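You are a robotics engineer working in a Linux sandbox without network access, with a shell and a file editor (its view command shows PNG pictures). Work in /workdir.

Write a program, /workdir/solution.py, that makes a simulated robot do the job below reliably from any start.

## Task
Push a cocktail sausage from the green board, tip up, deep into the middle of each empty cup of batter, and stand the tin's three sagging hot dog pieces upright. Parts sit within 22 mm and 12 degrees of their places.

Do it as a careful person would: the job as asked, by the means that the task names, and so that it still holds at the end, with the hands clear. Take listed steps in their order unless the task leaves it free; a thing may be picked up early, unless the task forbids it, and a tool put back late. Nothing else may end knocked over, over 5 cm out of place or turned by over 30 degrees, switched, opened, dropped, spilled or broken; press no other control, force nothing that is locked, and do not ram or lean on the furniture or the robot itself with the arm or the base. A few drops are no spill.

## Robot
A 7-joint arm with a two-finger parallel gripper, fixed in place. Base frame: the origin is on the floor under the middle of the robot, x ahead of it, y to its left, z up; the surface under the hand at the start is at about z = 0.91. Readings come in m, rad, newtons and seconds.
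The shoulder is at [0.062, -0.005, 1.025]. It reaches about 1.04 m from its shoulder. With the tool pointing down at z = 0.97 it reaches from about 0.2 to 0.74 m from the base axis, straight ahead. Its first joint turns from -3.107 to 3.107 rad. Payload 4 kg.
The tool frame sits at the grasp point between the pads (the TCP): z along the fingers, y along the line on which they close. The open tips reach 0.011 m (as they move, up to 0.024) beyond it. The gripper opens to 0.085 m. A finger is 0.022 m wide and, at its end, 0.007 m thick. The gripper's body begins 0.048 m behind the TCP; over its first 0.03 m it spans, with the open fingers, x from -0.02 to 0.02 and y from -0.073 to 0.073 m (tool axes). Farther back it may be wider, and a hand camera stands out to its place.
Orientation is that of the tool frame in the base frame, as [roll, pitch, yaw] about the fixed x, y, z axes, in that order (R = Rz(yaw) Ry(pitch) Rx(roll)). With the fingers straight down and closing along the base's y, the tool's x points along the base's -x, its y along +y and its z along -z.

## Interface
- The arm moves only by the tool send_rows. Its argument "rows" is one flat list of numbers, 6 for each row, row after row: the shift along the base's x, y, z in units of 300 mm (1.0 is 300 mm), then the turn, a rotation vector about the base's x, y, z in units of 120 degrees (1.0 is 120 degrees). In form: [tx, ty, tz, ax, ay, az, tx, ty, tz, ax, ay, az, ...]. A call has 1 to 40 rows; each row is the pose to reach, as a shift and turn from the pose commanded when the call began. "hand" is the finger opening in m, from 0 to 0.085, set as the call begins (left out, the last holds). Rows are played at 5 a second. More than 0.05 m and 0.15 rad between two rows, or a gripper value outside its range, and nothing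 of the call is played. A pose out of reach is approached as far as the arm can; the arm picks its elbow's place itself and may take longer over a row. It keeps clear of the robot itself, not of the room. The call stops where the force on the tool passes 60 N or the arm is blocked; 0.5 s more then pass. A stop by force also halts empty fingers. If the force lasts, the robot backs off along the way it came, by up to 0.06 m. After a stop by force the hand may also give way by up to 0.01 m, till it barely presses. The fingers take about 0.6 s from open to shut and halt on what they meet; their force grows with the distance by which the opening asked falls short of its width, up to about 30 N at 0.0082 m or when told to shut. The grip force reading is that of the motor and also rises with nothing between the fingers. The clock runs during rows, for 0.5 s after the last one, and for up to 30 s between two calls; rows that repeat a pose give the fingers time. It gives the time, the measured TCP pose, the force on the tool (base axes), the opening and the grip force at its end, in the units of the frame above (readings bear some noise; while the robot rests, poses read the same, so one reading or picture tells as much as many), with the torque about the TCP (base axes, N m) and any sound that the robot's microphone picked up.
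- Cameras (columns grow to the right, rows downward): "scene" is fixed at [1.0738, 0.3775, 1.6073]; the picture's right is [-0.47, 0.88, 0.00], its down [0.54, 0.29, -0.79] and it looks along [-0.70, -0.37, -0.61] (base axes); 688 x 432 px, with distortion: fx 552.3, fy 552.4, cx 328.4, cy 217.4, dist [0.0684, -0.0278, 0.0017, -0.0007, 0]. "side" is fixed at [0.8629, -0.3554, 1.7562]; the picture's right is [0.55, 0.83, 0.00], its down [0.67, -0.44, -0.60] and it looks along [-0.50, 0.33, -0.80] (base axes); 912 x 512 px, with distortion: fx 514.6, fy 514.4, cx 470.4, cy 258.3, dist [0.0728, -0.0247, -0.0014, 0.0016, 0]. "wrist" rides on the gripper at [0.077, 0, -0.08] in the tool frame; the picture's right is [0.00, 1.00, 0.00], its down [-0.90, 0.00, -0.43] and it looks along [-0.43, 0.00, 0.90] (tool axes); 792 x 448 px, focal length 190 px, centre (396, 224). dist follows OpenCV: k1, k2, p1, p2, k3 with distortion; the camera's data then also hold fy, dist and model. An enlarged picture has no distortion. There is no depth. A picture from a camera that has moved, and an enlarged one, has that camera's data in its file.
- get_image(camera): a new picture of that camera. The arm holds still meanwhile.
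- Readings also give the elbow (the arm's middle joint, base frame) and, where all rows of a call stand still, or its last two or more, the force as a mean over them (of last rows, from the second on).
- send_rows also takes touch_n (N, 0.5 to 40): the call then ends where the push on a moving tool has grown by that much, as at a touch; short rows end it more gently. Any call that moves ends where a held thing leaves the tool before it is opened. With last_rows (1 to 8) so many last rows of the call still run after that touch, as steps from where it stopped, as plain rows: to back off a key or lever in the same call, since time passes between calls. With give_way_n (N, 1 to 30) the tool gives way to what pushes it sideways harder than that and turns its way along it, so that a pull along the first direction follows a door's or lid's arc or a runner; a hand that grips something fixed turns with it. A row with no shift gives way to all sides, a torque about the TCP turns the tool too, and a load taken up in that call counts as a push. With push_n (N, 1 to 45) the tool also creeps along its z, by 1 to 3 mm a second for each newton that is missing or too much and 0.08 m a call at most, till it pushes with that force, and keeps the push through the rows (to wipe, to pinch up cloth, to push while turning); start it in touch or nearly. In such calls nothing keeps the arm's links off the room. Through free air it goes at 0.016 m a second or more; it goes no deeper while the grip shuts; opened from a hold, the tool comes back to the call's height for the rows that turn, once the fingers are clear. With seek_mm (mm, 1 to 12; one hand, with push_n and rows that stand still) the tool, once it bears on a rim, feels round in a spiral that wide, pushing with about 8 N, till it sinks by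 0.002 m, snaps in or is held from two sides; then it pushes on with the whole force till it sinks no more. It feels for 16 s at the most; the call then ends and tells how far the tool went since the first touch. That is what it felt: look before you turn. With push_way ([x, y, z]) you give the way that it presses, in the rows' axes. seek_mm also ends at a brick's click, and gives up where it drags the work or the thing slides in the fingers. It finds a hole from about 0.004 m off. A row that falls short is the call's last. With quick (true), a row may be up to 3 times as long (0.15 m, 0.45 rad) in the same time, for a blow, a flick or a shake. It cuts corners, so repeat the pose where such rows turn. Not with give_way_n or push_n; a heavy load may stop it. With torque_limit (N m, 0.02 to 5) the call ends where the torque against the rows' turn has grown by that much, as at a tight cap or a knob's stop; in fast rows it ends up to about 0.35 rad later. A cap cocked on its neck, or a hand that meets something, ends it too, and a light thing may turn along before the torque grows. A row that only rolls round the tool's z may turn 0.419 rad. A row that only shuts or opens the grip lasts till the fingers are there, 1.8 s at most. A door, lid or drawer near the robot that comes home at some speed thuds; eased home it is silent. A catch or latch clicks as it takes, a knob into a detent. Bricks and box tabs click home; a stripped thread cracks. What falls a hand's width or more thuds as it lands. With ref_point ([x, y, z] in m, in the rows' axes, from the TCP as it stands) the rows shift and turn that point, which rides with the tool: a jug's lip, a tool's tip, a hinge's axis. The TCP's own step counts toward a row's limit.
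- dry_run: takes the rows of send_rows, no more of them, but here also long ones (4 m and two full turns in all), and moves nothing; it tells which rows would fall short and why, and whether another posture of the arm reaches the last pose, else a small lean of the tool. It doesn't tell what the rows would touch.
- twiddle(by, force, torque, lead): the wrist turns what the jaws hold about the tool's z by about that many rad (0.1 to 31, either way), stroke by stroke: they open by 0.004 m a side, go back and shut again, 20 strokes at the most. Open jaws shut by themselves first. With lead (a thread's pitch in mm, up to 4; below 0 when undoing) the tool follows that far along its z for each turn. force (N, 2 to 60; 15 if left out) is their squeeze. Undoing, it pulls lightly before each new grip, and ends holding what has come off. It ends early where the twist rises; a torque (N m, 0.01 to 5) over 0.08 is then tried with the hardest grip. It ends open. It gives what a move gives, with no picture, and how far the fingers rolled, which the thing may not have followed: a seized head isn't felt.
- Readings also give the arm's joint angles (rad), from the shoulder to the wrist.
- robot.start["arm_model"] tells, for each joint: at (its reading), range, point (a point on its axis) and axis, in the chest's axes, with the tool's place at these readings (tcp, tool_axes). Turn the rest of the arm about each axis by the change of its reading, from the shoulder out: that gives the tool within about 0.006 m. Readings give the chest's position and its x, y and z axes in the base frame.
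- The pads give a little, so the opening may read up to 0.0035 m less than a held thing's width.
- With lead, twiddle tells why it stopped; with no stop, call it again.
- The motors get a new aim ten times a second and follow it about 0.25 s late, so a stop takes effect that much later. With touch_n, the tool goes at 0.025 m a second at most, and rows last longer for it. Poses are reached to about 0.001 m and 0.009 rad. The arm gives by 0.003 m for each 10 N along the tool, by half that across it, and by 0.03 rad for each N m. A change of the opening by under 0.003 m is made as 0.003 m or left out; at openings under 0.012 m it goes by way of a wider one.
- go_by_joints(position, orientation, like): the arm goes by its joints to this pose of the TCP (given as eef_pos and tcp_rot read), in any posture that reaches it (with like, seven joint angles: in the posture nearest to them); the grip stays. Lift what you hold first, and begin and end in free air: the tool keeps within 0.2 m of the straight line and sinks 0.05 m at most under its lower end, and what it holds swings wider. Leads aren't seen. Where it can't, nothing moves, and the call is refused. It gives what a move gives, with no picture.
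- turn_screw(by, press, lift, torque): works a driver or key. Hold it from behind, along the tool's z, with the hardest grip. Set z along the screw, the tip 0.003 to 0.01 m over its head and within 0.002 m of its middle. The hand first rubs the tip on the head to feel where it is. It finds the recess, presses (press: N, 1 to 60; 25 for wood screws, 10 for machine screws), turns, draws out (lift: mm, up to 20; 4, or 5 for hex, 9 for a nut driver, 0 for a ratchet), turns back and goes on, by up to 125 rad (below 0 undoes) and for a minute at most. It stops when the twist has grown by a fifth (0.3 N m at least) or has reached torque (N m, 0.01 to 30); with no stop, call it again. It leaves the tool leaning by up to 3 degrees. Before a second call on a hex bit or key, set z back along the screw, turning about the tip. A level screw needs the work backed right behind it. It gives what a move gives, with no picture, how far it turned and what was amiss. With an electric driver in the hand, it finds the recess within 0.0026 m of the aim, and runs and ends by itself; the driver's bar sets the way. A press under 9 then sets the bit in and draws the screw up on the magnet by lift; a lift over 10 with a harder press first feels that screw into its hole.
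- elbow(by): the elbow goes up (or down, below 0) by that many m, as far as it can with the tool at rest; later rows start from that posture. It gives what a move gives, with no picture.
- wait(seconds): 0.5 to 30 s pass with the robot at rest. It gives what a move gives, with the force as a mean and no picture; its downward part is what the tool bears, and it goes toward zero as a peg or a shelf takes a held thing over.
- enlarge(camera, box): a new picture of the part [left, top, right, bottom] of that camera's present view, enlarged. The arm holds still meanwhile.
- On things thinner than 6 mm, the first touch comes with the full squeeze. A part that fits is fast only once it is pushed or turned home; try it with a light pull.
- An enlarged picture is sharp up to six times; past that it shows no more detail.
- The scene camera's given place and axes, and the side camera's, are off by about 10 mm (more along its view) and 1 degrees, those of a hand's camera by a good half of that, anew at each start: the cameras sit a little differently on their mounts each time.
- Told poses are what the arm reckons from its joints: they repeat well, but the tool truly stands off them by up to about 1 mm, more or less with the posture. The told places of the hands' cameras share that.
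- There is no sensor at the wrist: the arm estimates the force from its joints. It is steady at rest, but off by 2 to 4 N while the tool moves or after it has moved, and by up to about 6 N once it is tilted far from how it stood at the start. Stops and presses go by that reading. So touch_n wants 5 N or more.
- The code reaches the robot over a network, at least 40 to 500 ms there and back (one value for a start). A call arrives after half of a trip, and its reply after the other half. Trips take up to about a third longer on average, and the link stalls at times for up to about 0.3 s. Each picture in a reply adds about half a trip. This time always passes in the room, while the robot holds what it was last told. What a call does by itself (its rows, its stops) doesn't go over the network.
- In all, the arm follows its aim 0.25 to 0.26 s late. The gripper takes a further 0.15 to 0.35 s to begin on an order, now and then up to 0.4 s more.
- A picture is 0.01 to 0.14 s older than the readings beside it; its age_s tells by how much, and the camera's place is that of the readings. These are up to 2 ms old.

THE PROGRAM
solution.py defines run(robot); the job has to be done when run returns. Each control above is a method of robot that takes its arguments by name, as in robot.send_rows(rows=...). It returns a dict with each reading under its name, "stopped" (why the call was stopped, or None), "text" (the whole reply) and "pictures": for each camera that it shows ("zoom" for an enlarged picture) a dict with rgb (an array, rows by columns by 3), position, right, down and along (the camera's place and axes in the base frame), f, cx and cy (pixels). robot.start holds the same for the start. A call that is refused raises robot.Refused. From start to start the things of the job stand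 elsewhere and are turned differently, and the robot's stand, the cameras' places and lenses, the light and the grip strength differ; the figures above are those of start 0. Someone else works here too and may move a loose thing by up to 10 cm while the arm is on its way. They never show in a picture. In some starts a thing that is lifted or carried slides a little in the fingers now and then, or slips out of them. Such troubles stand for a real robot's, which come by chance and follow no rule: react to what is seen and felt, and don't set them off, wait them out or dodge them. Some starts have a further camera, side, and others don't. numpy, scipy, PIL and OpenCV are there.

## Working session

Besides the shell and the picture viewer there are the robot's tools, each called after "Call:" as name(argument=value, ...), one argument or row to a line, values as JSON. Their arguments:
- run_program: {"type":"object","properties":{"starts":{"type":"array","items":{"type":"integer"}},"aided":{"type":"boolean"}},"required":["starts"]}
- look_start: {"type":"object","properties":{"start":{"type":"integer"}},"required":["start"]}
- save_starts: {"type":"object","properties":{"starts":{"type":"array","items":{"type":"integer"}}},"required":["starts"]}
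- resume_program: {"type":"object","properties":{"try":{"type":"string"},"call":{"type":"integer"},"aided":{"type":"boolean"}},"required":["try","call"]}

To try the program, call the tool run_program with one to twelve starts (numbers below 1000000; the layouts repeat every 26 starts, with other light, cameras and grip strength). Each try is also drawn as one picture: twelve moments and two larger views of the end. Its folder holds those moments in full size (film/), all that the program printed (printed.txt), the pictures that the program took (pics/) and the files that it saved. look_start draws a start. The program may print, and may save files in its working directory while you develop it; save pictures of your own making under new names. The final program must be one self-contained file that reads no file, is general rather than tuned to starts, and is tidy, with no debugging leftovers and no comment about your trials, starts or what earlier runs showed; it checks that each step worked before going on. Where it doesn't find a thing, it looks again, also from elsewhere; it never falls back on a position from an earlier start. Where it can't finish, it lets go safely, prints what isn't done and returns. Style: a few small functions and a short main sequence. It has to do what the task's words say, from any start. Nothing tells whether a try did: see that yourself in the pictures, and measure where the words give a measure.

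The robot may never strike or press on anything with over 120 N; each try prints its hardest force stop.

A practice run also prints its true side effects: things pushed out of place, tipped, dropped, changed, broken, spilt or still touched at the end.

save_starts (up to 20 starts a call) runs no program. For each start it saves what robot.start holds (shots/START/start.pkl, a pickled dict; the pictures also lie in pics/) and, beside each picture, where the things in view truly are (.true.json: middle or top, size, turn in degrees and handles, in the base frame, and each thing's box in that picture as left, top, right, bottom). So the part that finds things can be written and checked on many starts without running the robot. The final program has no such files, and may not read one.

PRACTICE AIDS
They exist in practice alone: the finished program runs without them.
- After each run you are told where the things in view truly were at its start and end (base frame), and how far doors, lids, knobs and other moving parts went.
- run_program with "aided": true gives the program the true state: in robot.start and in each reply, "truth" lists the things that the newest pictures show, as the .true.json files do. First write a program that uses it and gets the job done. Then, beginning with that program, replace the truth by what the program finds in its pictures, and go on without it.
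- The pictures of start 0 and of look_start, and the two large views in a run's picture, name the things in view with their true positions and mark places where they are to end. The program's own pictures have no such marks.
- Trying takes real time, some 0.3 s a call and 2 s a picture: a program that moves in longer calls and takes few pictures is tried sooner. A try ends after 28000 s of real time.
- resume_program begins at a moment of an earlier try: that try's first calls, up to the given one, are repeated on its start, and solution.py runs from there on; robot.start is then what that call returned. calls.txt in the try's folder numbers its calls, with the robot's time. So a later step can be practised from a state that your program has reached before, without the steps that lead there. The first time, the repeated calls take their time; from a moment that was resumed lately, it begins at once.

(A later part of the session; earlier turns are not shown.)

```bash
cd /workdir; wc tmp/sol.py; sed -n 1,420p tmp/sol.py
```

```text
  900  5329 43762 tmp/sol.py
"""Plants a cocktail sausage in each empty cup of batter and stands the hot dog pieces upright.

Things are found with the wrist camera, by their outlines in pictures from several sides. Poses are
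4 x 4 matrices in the base frame. A sausage's or piece's pose sits at its tip, with z toward the tip.
"""
from collections import namedtuple
from contextlib import suppress
from functools import cached_property, partial
from itertools import islice, product

import cv2
import numpy as np
from scipy import ndimage
from scipy.optimize import least_squares
from scipy.spatial.transform import Rotation

UP = np.array([0.0, 0.0, 1.0])
COUNTER, CUP_FLOOR, BOARD, STRIPS, BATTER, RIM = 0.910, 0.912, 0.919, 0.931, 0.938, 0.941  # heights
CARRY_HEIGHT, LOOK_HEIGHT = 1.032, 1.12  # of a carried sausage's tip, of the tool while it looks
TIN_HALF_SIZE, CUP_RADIUS = np.array([0.172, 0.138]), 0.0345
CUPS = np.array([[0.0838 * i, 0.0866 * j, -0.0015] for i in (1.5, 0.5, -0.5, -1.5) for j in (-1, 0, 1)])
LENGTH, WIDTH, THICKNESS = 0.046, 0.020, 0.009  # of a sausage; a piece is half as thick
SHOULDER, UPPER_ARM, FOREARM, HAND = np.array([0.06, 0, 1.025]), 0.4208, 0.3143, 0.3095
MAST = np.array([-0.065, 0.165, 0])  # the pole on the robot's stand
CAMERA, FINGERTIP = np.array([0.077, 0, -0.08]), 0.0235  # in the tool frame
CAMERA_AXES = np.array([[0, 1, 0], [-0.9023, 0, -0.431], [-0.431, 0, 0.9023]]).T
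THREE_SIDES, ALL_SIDES = (0, 2.1, -2.1), (0, 1.25, 2.5, -2.5, -1.25)  # from which to look; 0 is the far side
FOCAL, CENTRE = 190, np.array([396, 224])

Body = namedtuple("Body", "pose shape")
Grip = namedtuple("Grip", "pose width play cost")
Plan = namedtuple("Plan", "cost grip start goal")


class Mishap(Exception):
    """A step did not work out."""


# Geometry

def turn(vector):
    return Rotation.from_rotvec(vector).as_matrix()


def frame(position=0, axes=np.eye(3)):
    pose = np.eye(4)
    pose[:3, 3], pose[:3, :3] = position, axes
    return pose


def apply(pose, points):
    return points @ pose[:3, :3].T + pose[:3, 3]


def unit(vectors):
    return vectors / np.linalg.norm(vectors, axis=-1, keepdims=True)


def heading(angle):
    return np.array([np.cos(angle), np.sin(angle), 0])


def azimuth(vector):
    return np.arctan2(vector[1], vector[0])


def wrap(angle):
    return (angle + np.pi) % (2 * np.pi) - np.pi


def apart(a, b):
    """Level distance."""
    return np.linalg.norm(a[..., :2] - b[..., :2], axis=-1)


def swing(a, b):
    """The shortest rotation vector from one direction to another."""
    normal = np.cross(a, b)
    sine = np.linalg.norm(normal)
    return normal * np.arctan2(sine, a @ b) / max(sine, 1e-12)


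def tilt(pose):
    return np.degrees(np.arccos(np.clip(pose[2, 2], -1, 1)))


def pointing(tip, axis):
    """The pose of a body along this axis, with its y level."""
    return frame(tip, turn(UP * azimuth(axis)) @ turn([0, np.arccos(np.clip(axis[2], -1, 1)), 0]))


def middle(pose):
    return apply(pose, -UP * LENGTH / 2)


def grid(low, high, step):
    ticks = [np.arange(a, b + 1e-9, step, dtype=np.float32) for a, b in zip(low, high)]
    return np.stack(np.meshgrid(*ticks, indexing="ij"), -1)


def surface(section):
    """Points on a round-nosed rod of this cross-section."""
    nose = np.linspace(0, np.pi / 2, 8)
    rings = [*zip(np.sin(nose), 0.012 * (np.cos(nose) - 1)), *product([1], np.linspace(-0.016, -LENGTH, 8))]
    return np.array([[scale * x, scale * y, z] for scale, z in rings for x, y in section])


COMPASS = np.array([heading(a) for a in np.radians(np.arange(0, 360, 45))])
CIRCLE = 0.0097 * np.array([heading(a)[:2] for a in np.radians(np.arange(0, 360, 15))])
SAUSAGE = surface(CIRCLE)
PIECE = surface(CIRCLE[:13] * [1, 0.9]) - [0, THICKNESS / 2, 0]
NOSE_LOOP = np.c_[CIRCLE[::2], np.zeros((12, 2))]  # outlines, in shares of: sideways, ahead, across the cut end, axis
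SAUSAGE_LOOP = np.array([[x, y, 0, 0] for x, y in CIRCLE[:13:2]] + [[CIRCLE[12, 0], 0, 0, z] for z in (-0.012, -0.024)]
                        + [[-x, 0, y, -0.0355] for x, y in CIRCLE[2:11:2]] + [[CIRCLE[0, 0], 0, 0, -0.018]])
END_FOR_END = frame(-UP * LENGTH, np.diag([1, -1, -1]))


# The arm

def tool_axes(yaw, lean):
    """Fingers down with the camera toward yaw, then tipped by a level rotation vector."""
    return turn(lean) @ turn(UP * yaw) @ np.diag([1.0, -1, -1])


def joints(pose):
    """The joint angles for a tool pose, with the elbow on top."""
    wrist = apply(pose, -UP * HAND) - SHOULDER
    elbow = np.arccos(np.clip((wrist @ wrist - UPPER_ARM**2 - FOREARM**2) / (2 * UPPER_ARM * FOREARM), -1, 1))
    shoulder = (np.arctan2(np.hypot(*wrist[:2]), wrist[2])
                - np.arctan2(FOREARM * np.sin(elbow), UPPER_ARM + FOREARM * np.cos(elbow)))
    hand = (turn(UP * azimuth(wrist)) @ turn([0, shoulder + elbow, 0])).T @ pose[:3, :3] * [-1, -1, 1]
    return np.array([azimuth(wrist), shoulder, 0, elbow, -azimuth(hand[:, 2]),
                     np.arccos(np.clip(hand[2, 2], -1, 1)), -np.arctan2(hand[2, 1], -hand[2, 0])])


def cramp(pose):
    """Above zero where the arm nears the mast, or where the upper arm stands so steeply that the elbow may wander."""
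    mast_gap = apart(np.linspace(SHOULDER, apply(pose, -UP * HAND), 15), MAST).min()
    return 15 * max(0, 0.1 - mast_gap) + 10 * max(0, 0.08 - joints(pose)[1])


def route(start, end, step=0.04, pivot=np.zeros(3)):
    """Tool poses that take the pivot along a straight line without winding up the wrist."""
    def coordinates(pose):
        lean = swing(-UP, pose[:3, 2])
        ahead = joints(pose)[0]
        return np.r_[apply(pose, pivot), ahead + wrap(azimuth(turn(-lean) @ pose[:3, 0]) - ahead), lean]

    a, b = coordinates(start), coordinates(end)
    angle = abs(b[3] - a[3]) + np.linalg.norm(b[4:] - a[4:])
    count = int(max(np.linalg.norm(b[:3] - a[:3]) / step, angle / min(0.1, 15 * step))) + 1
    return [frame(c[:3], tool_axes(c[3], c[4:])) @ frame(-pivot) for c in np.linspace(a, b, count + 1)[1:]]


def beyond_hand(x, y):
    """Whether the wrist camera sees past the hand in this direction."""
    return y < 0.11 + 0.9 * np.maximum(0, abs(x) - 0.47)


def directions(pose, target, size):
    """Where the wrist camera at a tool pose has the bounds of a round region, per unit of focal length."""
    bounds = np.r_[target + size * COMPASS - UP * 0.015, target + size * COMPASS + UP * 0.025]
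    seen = (apply(np.linalg.inv(pose), bounds) - CAMERA) @ CAMERA_AXES
    return seen[:, :2] / seen[:, 2:]


class Arm:
    def __init__(self, robot):
        self.robot, self.reply = robot, robot.start
        self.aim, self.missed = self.pose, []

    @property
    def pose(self):
        return frame(self.reply["eef_pos"], Rotation.from_euler("xyz", self.reply["tcp_rot"]).as_matrix())

    def reaches(self, pose):
        """Whether a pose is clear of the arm's limits, the mast, and poses that it has failed to reach."""
        q, hand = joints(pose), apply(pose, np.outer(np.linspace(-HAND, 0, 4), UP))
        return (abs(q[0]) < 2 and 0.5 < q[3] < 2.42 and np.cos(q[4]) * np.sin(q[5]) > 0.2 and q[5] < 1.98
                and abs(q[6]) < 2.6 and apart(hand, SHOULDER).min() > 0.13 and apart(hand, MAST).min() > 0.16
                and all(np.linalg.norm((pose - other) * [1, 1, 1, 3]) > 0.35 for other in self.missed))

    def play(self, poses, **options):
        """Goes through the poses and tells whether it got to their end."""
        for first in range(0, len(poses), 20):
            part = poses[first:first + 20]
            rows = [np.r_[(pose - self.aim)[:3, 3] / 0.3,
                          Rotation.from_matrix(pose[:3, :3] @ self.aim[:3, :3].T).as_rotvec() / np.radians(120)]
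                    for pose in part]
            self.reply = self.robot.send_rows(rows=np.concatenate(rows).tolist(), **options)
            self.aim = self.pose if self.reply["stopped"] else part[-1]
            if self.reply["stopped"]:
                return False
        return True

    def move(self, pose, step=0.04, pivot=np.zeros(3), **options):
        """Moves through free air."""
        if not self.play(route(self.aim, pose, step, pivot) + [pose] * 2, **options):
            raise Mishap(self.reply["stopped"])
        if np.linalg.norm((self.pose - pose)[:3, 3]) > 0.005:
            self.aim = self.pose
            self.missed.append(pose)
            raise Mishap("the arm fell short")

    def feel(self, pose, step=0.004, pivot=np.zeros(3), tries=2):
        """Moves slowly, as far as the pose, a slip, or a touch that comes again; returns the distance left."""
        width = self.reply["gripper_width"]
        for _ in range(tries):
            self.play(route(self.aim, pose, step, pivot) + [pose], touch_n=7)
            left = np.linalg.norm((self.aim - pose)[:3, 3])
            if left < 0.002 or self.reply["gripper_width"] < width - 0.002:
                break
        return left

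    def rise(self, height):
        """Lifts the tool to at least this height, drawing it in as far as its reach requires."""
        if self.aim[2, 3] < height - 0.005:
            inward = -heading(azimuth(self.aim[:3, 3] - SHOULDER))
            ends = [frame(UP * (height - self.aim[2, 3]) + pull * inward) @ self.aim for pull in np.arange(0, 0.2, 0.01)]
            self.move(next(filter(self.reaches, ends), ends[0]))

    def fly(self, pose):
        """Goes to a pose high above the counter, by the joints as far as they can, to keep the elbow on top."""
        self.rise(1.09)
        aside = frame(SHOULDER, turn(0.3 * UP * (0.7 - joints(pose)[0]))) @ frame(-SHOULDER) @ pose
        home = frame(SHOULDER + 0.35 * heading(0.7) + 0.1 * UP, tool_axes(0.7, 0 * UP))
        for stop in (pose, aside, home):
            with suppress(self.robot.Refused):
                self.reply = self.robot.go_by_joints(
                    position=stop[:3, 3].tolist(), like=joints(stop).tolist(),
                    orientation=Rotation.from_matrix(stop[:3, :3]).as_euler("xyz").tolist())
                self.aim = self.pose if self.reply["stopped"] else stop
                break
        self.move(pose)

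    def set_hand(self, opening):
        self.play([self.aim] * 5, hand=opening)

    def holds(self, width):
        return abs(self.reply["gripper_width"] - width) < 0.0027 and self.reply["grasp_force"] > 3

    def picture(self, target=None, size=0.0):
        """The wrist camera's whole picture, or the part around a target, enlarged."""
        if target is None:
            return self.robot.get_image(camera="wrist")["pictures"]["wrist"]
        pixels = np.clip(directions(self.pose, target, size) * FOCAL + CENTRE, 0, 2 * CENTRE).astype(int)
        box = [*pixels.min(0).tolist(), *pixels.max(0).tolist()]
        return self.robot.enlarge(camera="wrist", box=box)["pictures"]["zoom"]

    def viewpoints(self, target, size, side, yaw, spread):
        """Tool poses from which the wrist camera sees a region from about that side, the best first."""
        ahead = azimuth(target - SHOULDER)
        wanted = np.r_[target[:2], LOOK_HEIGHT + max(0, size - 0.06)] + spread * heading(ahead + side)
        leans = [tool_axes(ahead + yaw, lean * np.cross(heading(ahead), UP)) for lean in np.arange(-0.2, 1, 0.1)]
        shifts = grid([-0.39, -0.39, 0], [0.39, 0.39, 0], 0.03).reshape(-1, 3)
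        for shift, axes in product(shifts[np.linalg.norm(shifts, axis=1).argsort()], leans):
            pose = frame(wanted + shift - axes @ CAMERA * [1, 1, 0], axes)
            x, y = directions(pose, target, size).T
            if beyond_hand(x, y).all() and y.min() > -1 and self.reaches(pose) and not cramp(pose):
                yield pose

    def look(self, target, size, side, yaw=0.0, spread=0.2):
        for pose in islice(self.viewpoints(target, size, side, yaw, spread), 3):
            with suppress(Mishap):
                self.fly(pose)
                return self.picture(target, size)
        raise Mishap("something is out of the camera's reach")


# Seeing

class View:
    """A wrist picture, with the counter's colour and the camera's seat on its mount allowed for."""

    def __init__(self, picture, white, mount):
        self.picture = picture
        self.colour = np.log(cv2.GaussianBlur(picture["rgb"].astype(np.float32), (0, 0), 0.7) + 8) - white
        self.redness = self.colour @ np.float32([1, -1.25, 0.25])
        self.focal, self.centre = picture["f"], np.array([picture["cx"], picture["cy"]]) - 0.5
        self.clear = beyond_hand(*((np.indices(self.redness.shape).T[..., ::-1] - self.centre) / self.focal).T)
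        self.seat(mount)

    def seat(self, mount):
        told = np.array([self.picture[key] for key in ("right", "down", "along")]).T
        self.axes, self.eye = told @ turn(mount[:3]), self.picture["position"] + told @ mount[3:]

    def project(self, points):
        seen = (points - self.eye) @ self.axes
        return seen[..., :2] / np.maximum(seen[..., 2:], 1e-3) * self.focal + self.centre

    def pixel_size(self, points):
        return np.linalg.norm(points - self.eye, axis=-1) / self.focal

    def sample(self, image, points):
        """An image's values at a grid of points in the room; NaN where they are out of sight."""
        pixels = self.project(points).astype(np.float32).reshape(len(points), -1, 2)
        image = np.where(self.clear, image, np.nan).astype(np.float32)
        return cv2.remap(image, pixels, None, cv2.INTER_LINEAR, borderValue=np.nan).reshape(points.shape[:-1])

    @cached_property
    def edge_distance(self):
        red = cv2.morphologyEx(np.uint8(self.redness > 0.19), cv2.MORPH_OPEN, np.ones((5, 5)))
        meat = np.uint8(ndimage.binary_fill_holes(red))
        inside, outside = (cv2.distanceTransform(mask, cv2.DIST_L2, 5) - 0.5 for mask in (meat, 1 - meat))
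        return cv2.GaussianBlur(np.where(meat, -inside, outside), (0, 0), 1)

    @cached_property
    def edges(self):
        """Each pixel's edge as a complex number, up to 1 in size, at twice the angle of its normal."""
        dy, dx = np.gradient(cv2.GaussianBlur(self.colour, (0, 0), 1), axis=(0, 1))
        return ((dx + 1j * dy) ** 2).mean(2) / ((dx**2 + dy**2).mean(2) + 0.01**2)

    def off_meat(self, points, slack=0.0):
        """How many millimetres the points appear outside the outline of the meat."""
        scale = 1000 * self.pixel_size(points)
        pixels = self.project(points) + slack / scale[:, None]
        return scale * ndimage.map_coordinates(self.edge_distance, pixels.T[::-1], order=1, mode="nearest")

    def outline(self, body, floor):
        """Evenly spaced points of a body's outline, without its foot, which mirrors what it stands on."""
        pixels = self.project(apply(body.pose, body.shape)).astype(np.float32)
        hull = cv2.convexHull(pixels, returnPoints=False)[:, 0]
        hull = np.r_[hull, hull[0]]
        along = np.r_[0, np.cumsum(np.linalg.norm(np.diff(pixels[hull], axis=0), axis=1))]
        spaced = np.linspace(0, along[-1], 60, endpoint=False)
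        points = np.array([np.interp(spaced, along, column) for column in body.shape[hull].T]).T
        placed = apply(body.pose, points)
        high = placed[:, 2] >= np.clip(floor, placed[:, 2].max() - 0.028, np.percentile(placed[:, 2], 80))
        return points[high & (abs(self.project(placed) - CENTRE) < CENTRE - 2).all(1)]

    def shows(self, body, millimetres=2.0):
        nose = apply(body.pose, body.shape[body.shape[:, 2] > -0.018])
        return np.mean(self.off_meat(nose) < millimetres) > 0.9


def counter_colour(views):
    colours = np.concatenate([view.colour[view.clear][::7] for view in views])
    brightness = colours.sum(1)
    return np.median(colours[brightness > np.percentile(brightness, 60)], 0)


def tin_pose(tin):
    return frame([tin[0], tin[1], RIM], turn(UP * tin[2]))


def search_tin(views, plane, step):
    """The x, y and turn at which the pattern of cups best fits round patches of batter."""
    radius = np.linalg.norm(grid([-0.044] * 2, [0.044] * 2, step), axis=-1)
    batter, metal = radius < 0.024, (radius > 0.035) & (radius < 0.044)
    total = count = 0
    for view in views:
        yellow = view.sample(view.colour @ [0.5, 0.5, -1], plane)
        seen = cv2.erode(np.uint8(np.isfinite(yellow)), np.ones(radius.shape))
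        contrast = cv2.filter2D(np.nan_to_num(yellow), -1, batter / batter.sum() - metal / metal.sum())
        total, count = total + seen * contrast, count + seen
    likeness, found = total / np.maximum(count, 1), []
    for yaw in np.radians(np.arange(-90, 90, 2)):
        shifts = np.round(CUPS @ turn(UP * yaw).T / step).astype(int)
        score = sum(np.roll(likeness, -shift[:2], (0, 1)) for shift in shifts)
        found.append((np.r_[plane.reshape(-1, 3)[score.argmax(), :2], yaw], score.max()))
    return max(found, key=lambda match: match[1])[0]


def sight_rims(view, cups):
    """The cups whose rims show near their expected places, each with the pixel of its middle."""
    offsets = grid([-0.04] * 2, [0.04] * 2, 0.001) @ np.array([1, 1j])
    ring = np.exp(-0.5 * ((abs(offsets) - CUP_RADIUS) / 0.0013) ** 2)
    kernel = ring / ring.sum() * np.exp(2j * np.angle(offsets))
    span, sightings = np.array([0.054, 0.054, 0]), []
    for index, cup in enumerate(cups):
        patch = grid(cup - span, cup + span, 0.001)[:, :, 0]
        grey = view.sample(view.colour.mean(2), patch)
        if np.isnan(grey).mean() > 0.35:
            continue
        dx, dy = np.nan_to_num(np.gradient(grey))
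        edges = (dx + 1j * dy) ** 2 / (dx**2 + dy**2 + 0.03**2)
        score = sum(cv2.filter2D(part(edges).astype(np.float32), -1, part(kernel).copy())
                    for part in (np.real, np.imag))[40:-40, 40:-40]
        if score.max() > 0.2:
            peak = np.maximum(score - 0.8 * score.max(), 0)
            sightings.append((index, view.project(np.einsum("ij,ijk", peak, patch[40:-40, 40:-40]) / peak.sum())))
    return sightings


def rim_errors(view, cups, sightings):
    return np.reshape([(view.project(cups[i]) - pixel) * view.pixel_size(cups[i]) for i, pixel in sightings], (-1, 2))


def fit_tin(views, tin, mount):
    """Refines the tin's place together with the camera's seat on its mount."""
    def misfit(x):
        for view in views:
            view.seat(x[3:])
        errors = [rim_errors(view, apply(tin_pose(x), CUPS), seen) for view, seen in zip(views, sightings)]
        return np.r_[np.concatenate(errors).ravel() / 0.0005, x[3:6] / 0.01, x[6:] / 0.005]

    unknowns = np.r_[tin, mount]
    for _ in range(2):
        sightings = [sight_rims(view, apply(tin_pose(unknowns), CUPS)) for view in views]
        unknowns = least_squares(misfit, unknowns, loss="soft_l1", x_scale=0.01).x
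    if len({cup for seen in sightings for cup, _ in seen}) < len(CUPS) or np.median(abs(misfit(unknowns))) > 2:
        raise Mishap("the tin's cups can't be made out")
    return unknowns[:3], unknowns[3:]


def find_board(views, plane):
    """Points on the largest green patch."""
    samples = np.array([view.sample(view.redness, plane) for view in views])
    labels, count = ndimage.label(ndimage.binary_fill_holes((samples < -0.25).sum(0) > 0.4 * np.isfinite(samples).sum(0)))
    if not count:
        raise Mishap("the green board is not to be seen")
    return plane[labels == 1 + np.bincount(labels.ravel())[1:].argmax()]


def carve(views, low, high, step, level):
    """Clumps of points that look like meat from all sides."""
    points = grid(low, high, step)
    red = seen = deep_red = 0
    for view in views:
        redness = view.sample(view.redness, points)
```

```bash
cd /workdir; cat tmp/dbg.py; cat tmp/mk.sh; cat tmp/t11.py; cat tmp/t20.py
```

```text
# ---- tracing ----
import time as _time, pickle as _pickle, warnings as _w
np.set_printoptions(precision=1, suppress=True, linewidth=200)
_S = {}
def _t(): return '%.0f' % _S['arm'].reply['time']
def _b(p): return 'tip %s mid %s tilt %.1f dir %.0f xyaw %.0f' % (p[:3,3]*1000, middle(p)*1000, tilt(p), np.degrees(azimuth(p[:3,2])), np.degrees(azimuth(p[:3,0])))
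def _wrap(owner, name, after):
    f = getattr(owner, name) if owner else globals()[name]
    def g(*a, **k):
        t0 = _time.process_time(); r = f(*a, **k); after(r, a, k, _time.process_time() - t0); return r
    if owner: setattr(owner, name, g)
    else: globals()[name] = g
_n = [0]
class _Robot:
    def __init__(s, r): s.r = r; s.start = r.start; s.Refused = r.Refused
    def __getattr__(s, name):
        def g(**k):
            _n[0] += 1
            try: r = getattr(s.r, name)(**k)
            except s.r.Refused as e:
                print('   [%d] refused' % _n[0], name, e, np.round(k.get('position', 0), 2), np.round(k.get('like', 0), 1), _S['arm'].reply['joint angles']); _n[0] -= 1; raise
            if r.get('truth'): _S['truth'] = r['truth']
            if r.get('stopped'): print('   [%d] STOP' % _n[0], r['stopped'][:110], r['contact_force'], r['gripper_width'], r['eef_pos'])
            if 'sound' in r['text'].lower() or 'thud' in r['text'] or 'heard' in r['text']: print('   [%d] SOUND' % _n[0], r['text'].replace('\n', ' | '))
            return r
        return g
def _truth(p, r=0.06):
    for t in _S.get('truth') or []:
        if apart(np.array(t['centre']), p) < r: print('      truth', t['name'][:7], t['centre'], 'tilt', t.get('tilt'), 'yaw', t.get('yaw'), t.get('foot_top_z'))
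def _survey(r, a, k, dt):
    s = a[0]; print(_t(), '[%d] survey tin' % _n[0], s.tin[:2]*1000, '%.1f' % np.degrees(s.tin[2]), 'mount', np.degrees(s.mount[:3]), s.mount[3:]*1000, 'board', s.board.mean(0)*1000, len(s.board), 'open', s.open_cups(), 'finished', sorted(s.finished), 'cpu %.0f' % dt)
    print('    clumps', [(len(c), *np.round(c.mean(0)*1000).astype(int).tolist()) for c in s.meat], 'loose', len(s.loose()))
def _examine(r, a, k, dt):
    print(_t(), '[%d] examine' % _n[0], a[1]*1000, 'cpu %.1f' % dt, 'errs', _S.pop('errs'))
    for b in r: print('     ', _b(b.pose))
    _truth(a[1])
def _plan(r, a, k, dt):
    c, g, s, e = r
    print('   plan cost %.2f w %.0f gcost %.2f pitch %.0f' % (c, g.width*1000, g.cost, 180-tilt(g.pose)), 'tip in tool', np.linalg.inv(g.pose)[:3,3]*1000, 'q', joints(s@g.pose)[[3,4,5,6]], joints(e@g.pose)[[3,4,5,6]], 'to', _b(e), 'cpu %.1f' % dt)
def _feel(r, a, k, dt):
    arm = a[0]; print('   [%d] feel' % _n[0], r, 'err', (arm.pose-a[1])[:3,3]*1000, 'F', arm.reply['contact_force'], 'w', arm.reply['gripper_width'], arm.reply['grasp_force'], 'dq', np.array(arm.reply['joint angles'])-joints(arm.pose))
_wrap(Scene, 'survey', _survey); _wrap(Scene, 'examine', _examine); _wrap(None, 'plan_sausage', _plan); _wrap(None, 'plan_straightening', _plan); _wrap(Arm, 'feel', _feel)
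_wrap(None, 'distinct', lambda r, a, k, dt: _S.update(errs=sorted(round(float(f[0]), 2) for f in a[0])[:8]))
_wrap(Arm, 'holds', lambda r, a, k, dt: print('   [%d] holds' % _n[0], r, a[0].reply['gripper_width'], a[0].reply['grasp_force']))
_wrap(View, 'shows', lambda r, a, k, dt: print('   [%d] shows' % _n[0], r, np.percentile(a[0].off_meat(apply(a[1].pose, a[1].shape[a[1].shape[:, 2] > -0.018])), [50, 90, 100])))
_wrap(None, 'rim_errors', lambda r, a, k, dt: _S.update(rim=r))
def _tin(r, a, k, dt):
    print('   [%d] tin_in_place' % _n[0], r, np.linalg.norm(_S['rim'], axis=1)*1000); _truth(a[0].arm.pose[:3,3], 0.03)
_wrap(Scene, 'tin_in_place', _tin)
_lower = lower
def lower(arm, grip, goal):
    print('   before lower, held at', _b(arm.pose @ np.linalg.inv(grip.pose))); _lower(arm, grip, goal)
_init = Arm.__init__
def _i(s, r): _init(s, r); _S['arm'] = s
Arm.__init__ = _i
_run = run
def run(robot):
    import io, contextlib, traceback
    buf = io.StringIO()
    with contextlib.redirect_stdout(buf):
        try: _run(_Robot(robot))
        except Exception: traceback.print_exc(file=buf)
        _r = robot.get_image(camera='wrist')
        for t in _r.get('truth') or []: print('      final', t['name'][:7], t['centre'], 'tilt', t.get('tilt'), t.get('yaw'), t.get('foot_top_z'))
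    open('trace.txt', 'w').write(buf.getvalue())
    print('\n'.join(l for l in buf.getvalue().splitlines() if l[:1].isalpha() or 'REFUSED' in l)[-600:])
cd /workdir
if [ "$1" = clean ]; then cp tmp/sol.py solution.py; else cat tmp/sol.py tmp/dbg.py > solution.py; fi
python3 -c "import ast;ast.parse(open('solution.py').read())"
# every view point and plan in all layouts, from the truth
import sys,json,glob,time; sys.path.insert(0,'/workdir/tmp')
from sol import *
import sol
np.set_printoptions(precision=2,suppress=True,linewidth=190)
def layout(s):
    T={}
    for f in glob.glob(f'/workdir/shots/{s}/pics/*.true.json'):
        for t in json.load(open(f))['things']: T[(t['name'],tuple(t['centre']))]=t
    S=[t for t in T.values() if t['name']=='cocktail sausage']
    t=[t for t in T.values() if t['name']=='hot dog piece' and t.get('tilt')==45][0]
    a=np.radians(t['yaw']-174); a=wrap(a); c=np.r_[t['centre'][:2],0]+turn(UP*a)@[0.046,0.027,0]
    return S,np.r_[c[:2],a]
class R: start=dict(eef_pos=[.4,0,1.2],tcp_rot=[np.pi,0,0])
def scene_of(s):
    S,tin=layout(s); sc=Scene(Arm(R)); sc.tin=tin
    sc.board=apply(frame([*apply(tin_pose(tin),np.array([-0.003,-0.472,0]))[:2],BOARD],tin_pose(tin)[:3,:3]),grid([-.13,-.062,0],[.13,.062,0],.004).reshape(-1,3))
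    return S,sc
def P(tip,tl,d,xy):
    a=turn(np.cross(UP,heading(np.radians(d)))*np.radians(tl)); 
    w=min(np.radians(np.arange(360)),key=lambda w:abs(wrap(azimuth(a@heading(w))-np.radians(xy))))
    return frame(np.array(tip)/1000-[.4993,.3001,0],a@turn(UP*w))
PIECES={7:[P([450.6,256.4,959],44.5,-103,172),P([461.2,307.5,972],6.5,-128,9)],8:[P([426.8,376.1,967.5],28.5,-174,141),P([462.7,405.4,975.7],10.5,141,-14)],11:[P([351.8,371.5,958.3],35.7,-161,-153),P([382.3,402.4,967],5,108,-1)]}
def d(w): return 'c%.1f p%.0f w%.0f'%(w.cost,180-tilt(w.grip.pose),w.grip.width*1000)
if __name__=='__main__':
  for s in map(int,sys.argv[1:]):
    S,sc=scene_of(s); t0=time.time(); sp=[]; out=[]
    for Q,size,sides in [(np.array(t['centre']),.05,[(0,0,.2),(2.1,0,.2),(-2.1,0,.2)]) for t in S]+[(c,.05,[(x,0,.2) for x in (0,2.1,-2.1)]) for c in sc.cups]+[(tin_pose(sc.tin)[:3,3],.16,((1.5, 1.5, 0.04), (0, 0, 0.1), (np.pi, 0, 0.1), (-1.5, -1.5, 0.04)))]:
        D=np.array([apply(next(sc.arm.viewpoints(Q,size,*x)),CAMERA)-Q for x in sides]); U=D/np.linalg.norm(D,axis=1)[:,None]; sp.append(np.degrees(np.arccos((U@U.T).min())))
    T=frame([*sc.tin[:2],0],turn(UP*sc.tin[2])); pcs={k:[Body(T@p,PIECE) for p in v] for k,v in PIECES.items()}
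    sc.meat=[apply(b.pose,b.shape) for v in pcs.values() for b in v]
    B=[]
    for t in sorted(S,key=lambda t:-t['centre'][2]):
        c=np.array(t['centre']); ax=UP
        if t['tilt']>45:
            ax=heading(np.radians(t['yaw']+90)); near=sc.board[apart(sc.board,c).argmin()]; ax*=np.sign(ax@(c-near))
        B.append(Body(pointing(c+ax*.023,ax),SAUSAGE))
    sc.meat+=[apply(b.pose,b.shape) for b in B]
    for b in B:
        sc.forget(middle(b.pose),.015); sc.piece_cups=[7,8,11]; cup=sc.open_cups()[0]; o=[]
        for k in range(4):
            try: w=plan_sausage(sc,b,[],cup)
            except Mishap: o.append('FAIL'); break
            o.append(d(w)); b=sc.settled(Body(w.goal,SAUSAGE))
            if sc.on_tin(middle(w.goal)): sc.finish(cup,[b]); break
        if len(o)>1 or w.cost>2.5 or 'FAIL' in o: out.append('>'.join(o))
    for k,(a,b) in pcs.items():
        sc.forget(sc.cups[k],.042)
        try: w=plan_straightening(sc,a,[b],sc.cups[k]); out.append('| '+d(w)+' m%.1f'%cramp(w.start@w.grip.pose)); sc.meat+=[apply(w.goal,PIECE),apply(b.pose,PIECE)]
        except Mishap: out.append('| FAIL')
    print(s,'spread %.0f'%min(sp[:-1]),np.linalg.norm(D[:,:2],axis=1),*out,'%.0fs'%(time.time()-t0),flush=True)
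from dl import *
import time
F=[];G=[]
for s in STARTS:
    P=[l for l in load(s) if l['tag']=='plate']; c=P[0]['plate']; t0=time.time()
    F.append(search_by_edges(views(P[0]),[*c[:2]-.105,.921],[*c[:2]+.105,.968])[0]); seen=[]; dt=time.time()-t0
    for l in P[1:]:
        V=views(l)
        for t in l['truth']:
            c=np.array(t['centre'])
            if t['name']=='cocktail sausage' and apart(c,l['plate'])<0.115 and all(apart(c,o)>0.012 for o in seen):
                seen.append(c); sc,pose=search_by_edges(V,[*c[:2]-.019,.921],[*c[:2]+.019,.968])
                G.append('%.2f(%.0f,%.0f)'%(sc,1000*np.linalg.norm(middle(pose)-c),tilt(pose)-t['tilt']))
print('false',np.array(F),dt,'\n   true',*G)
```

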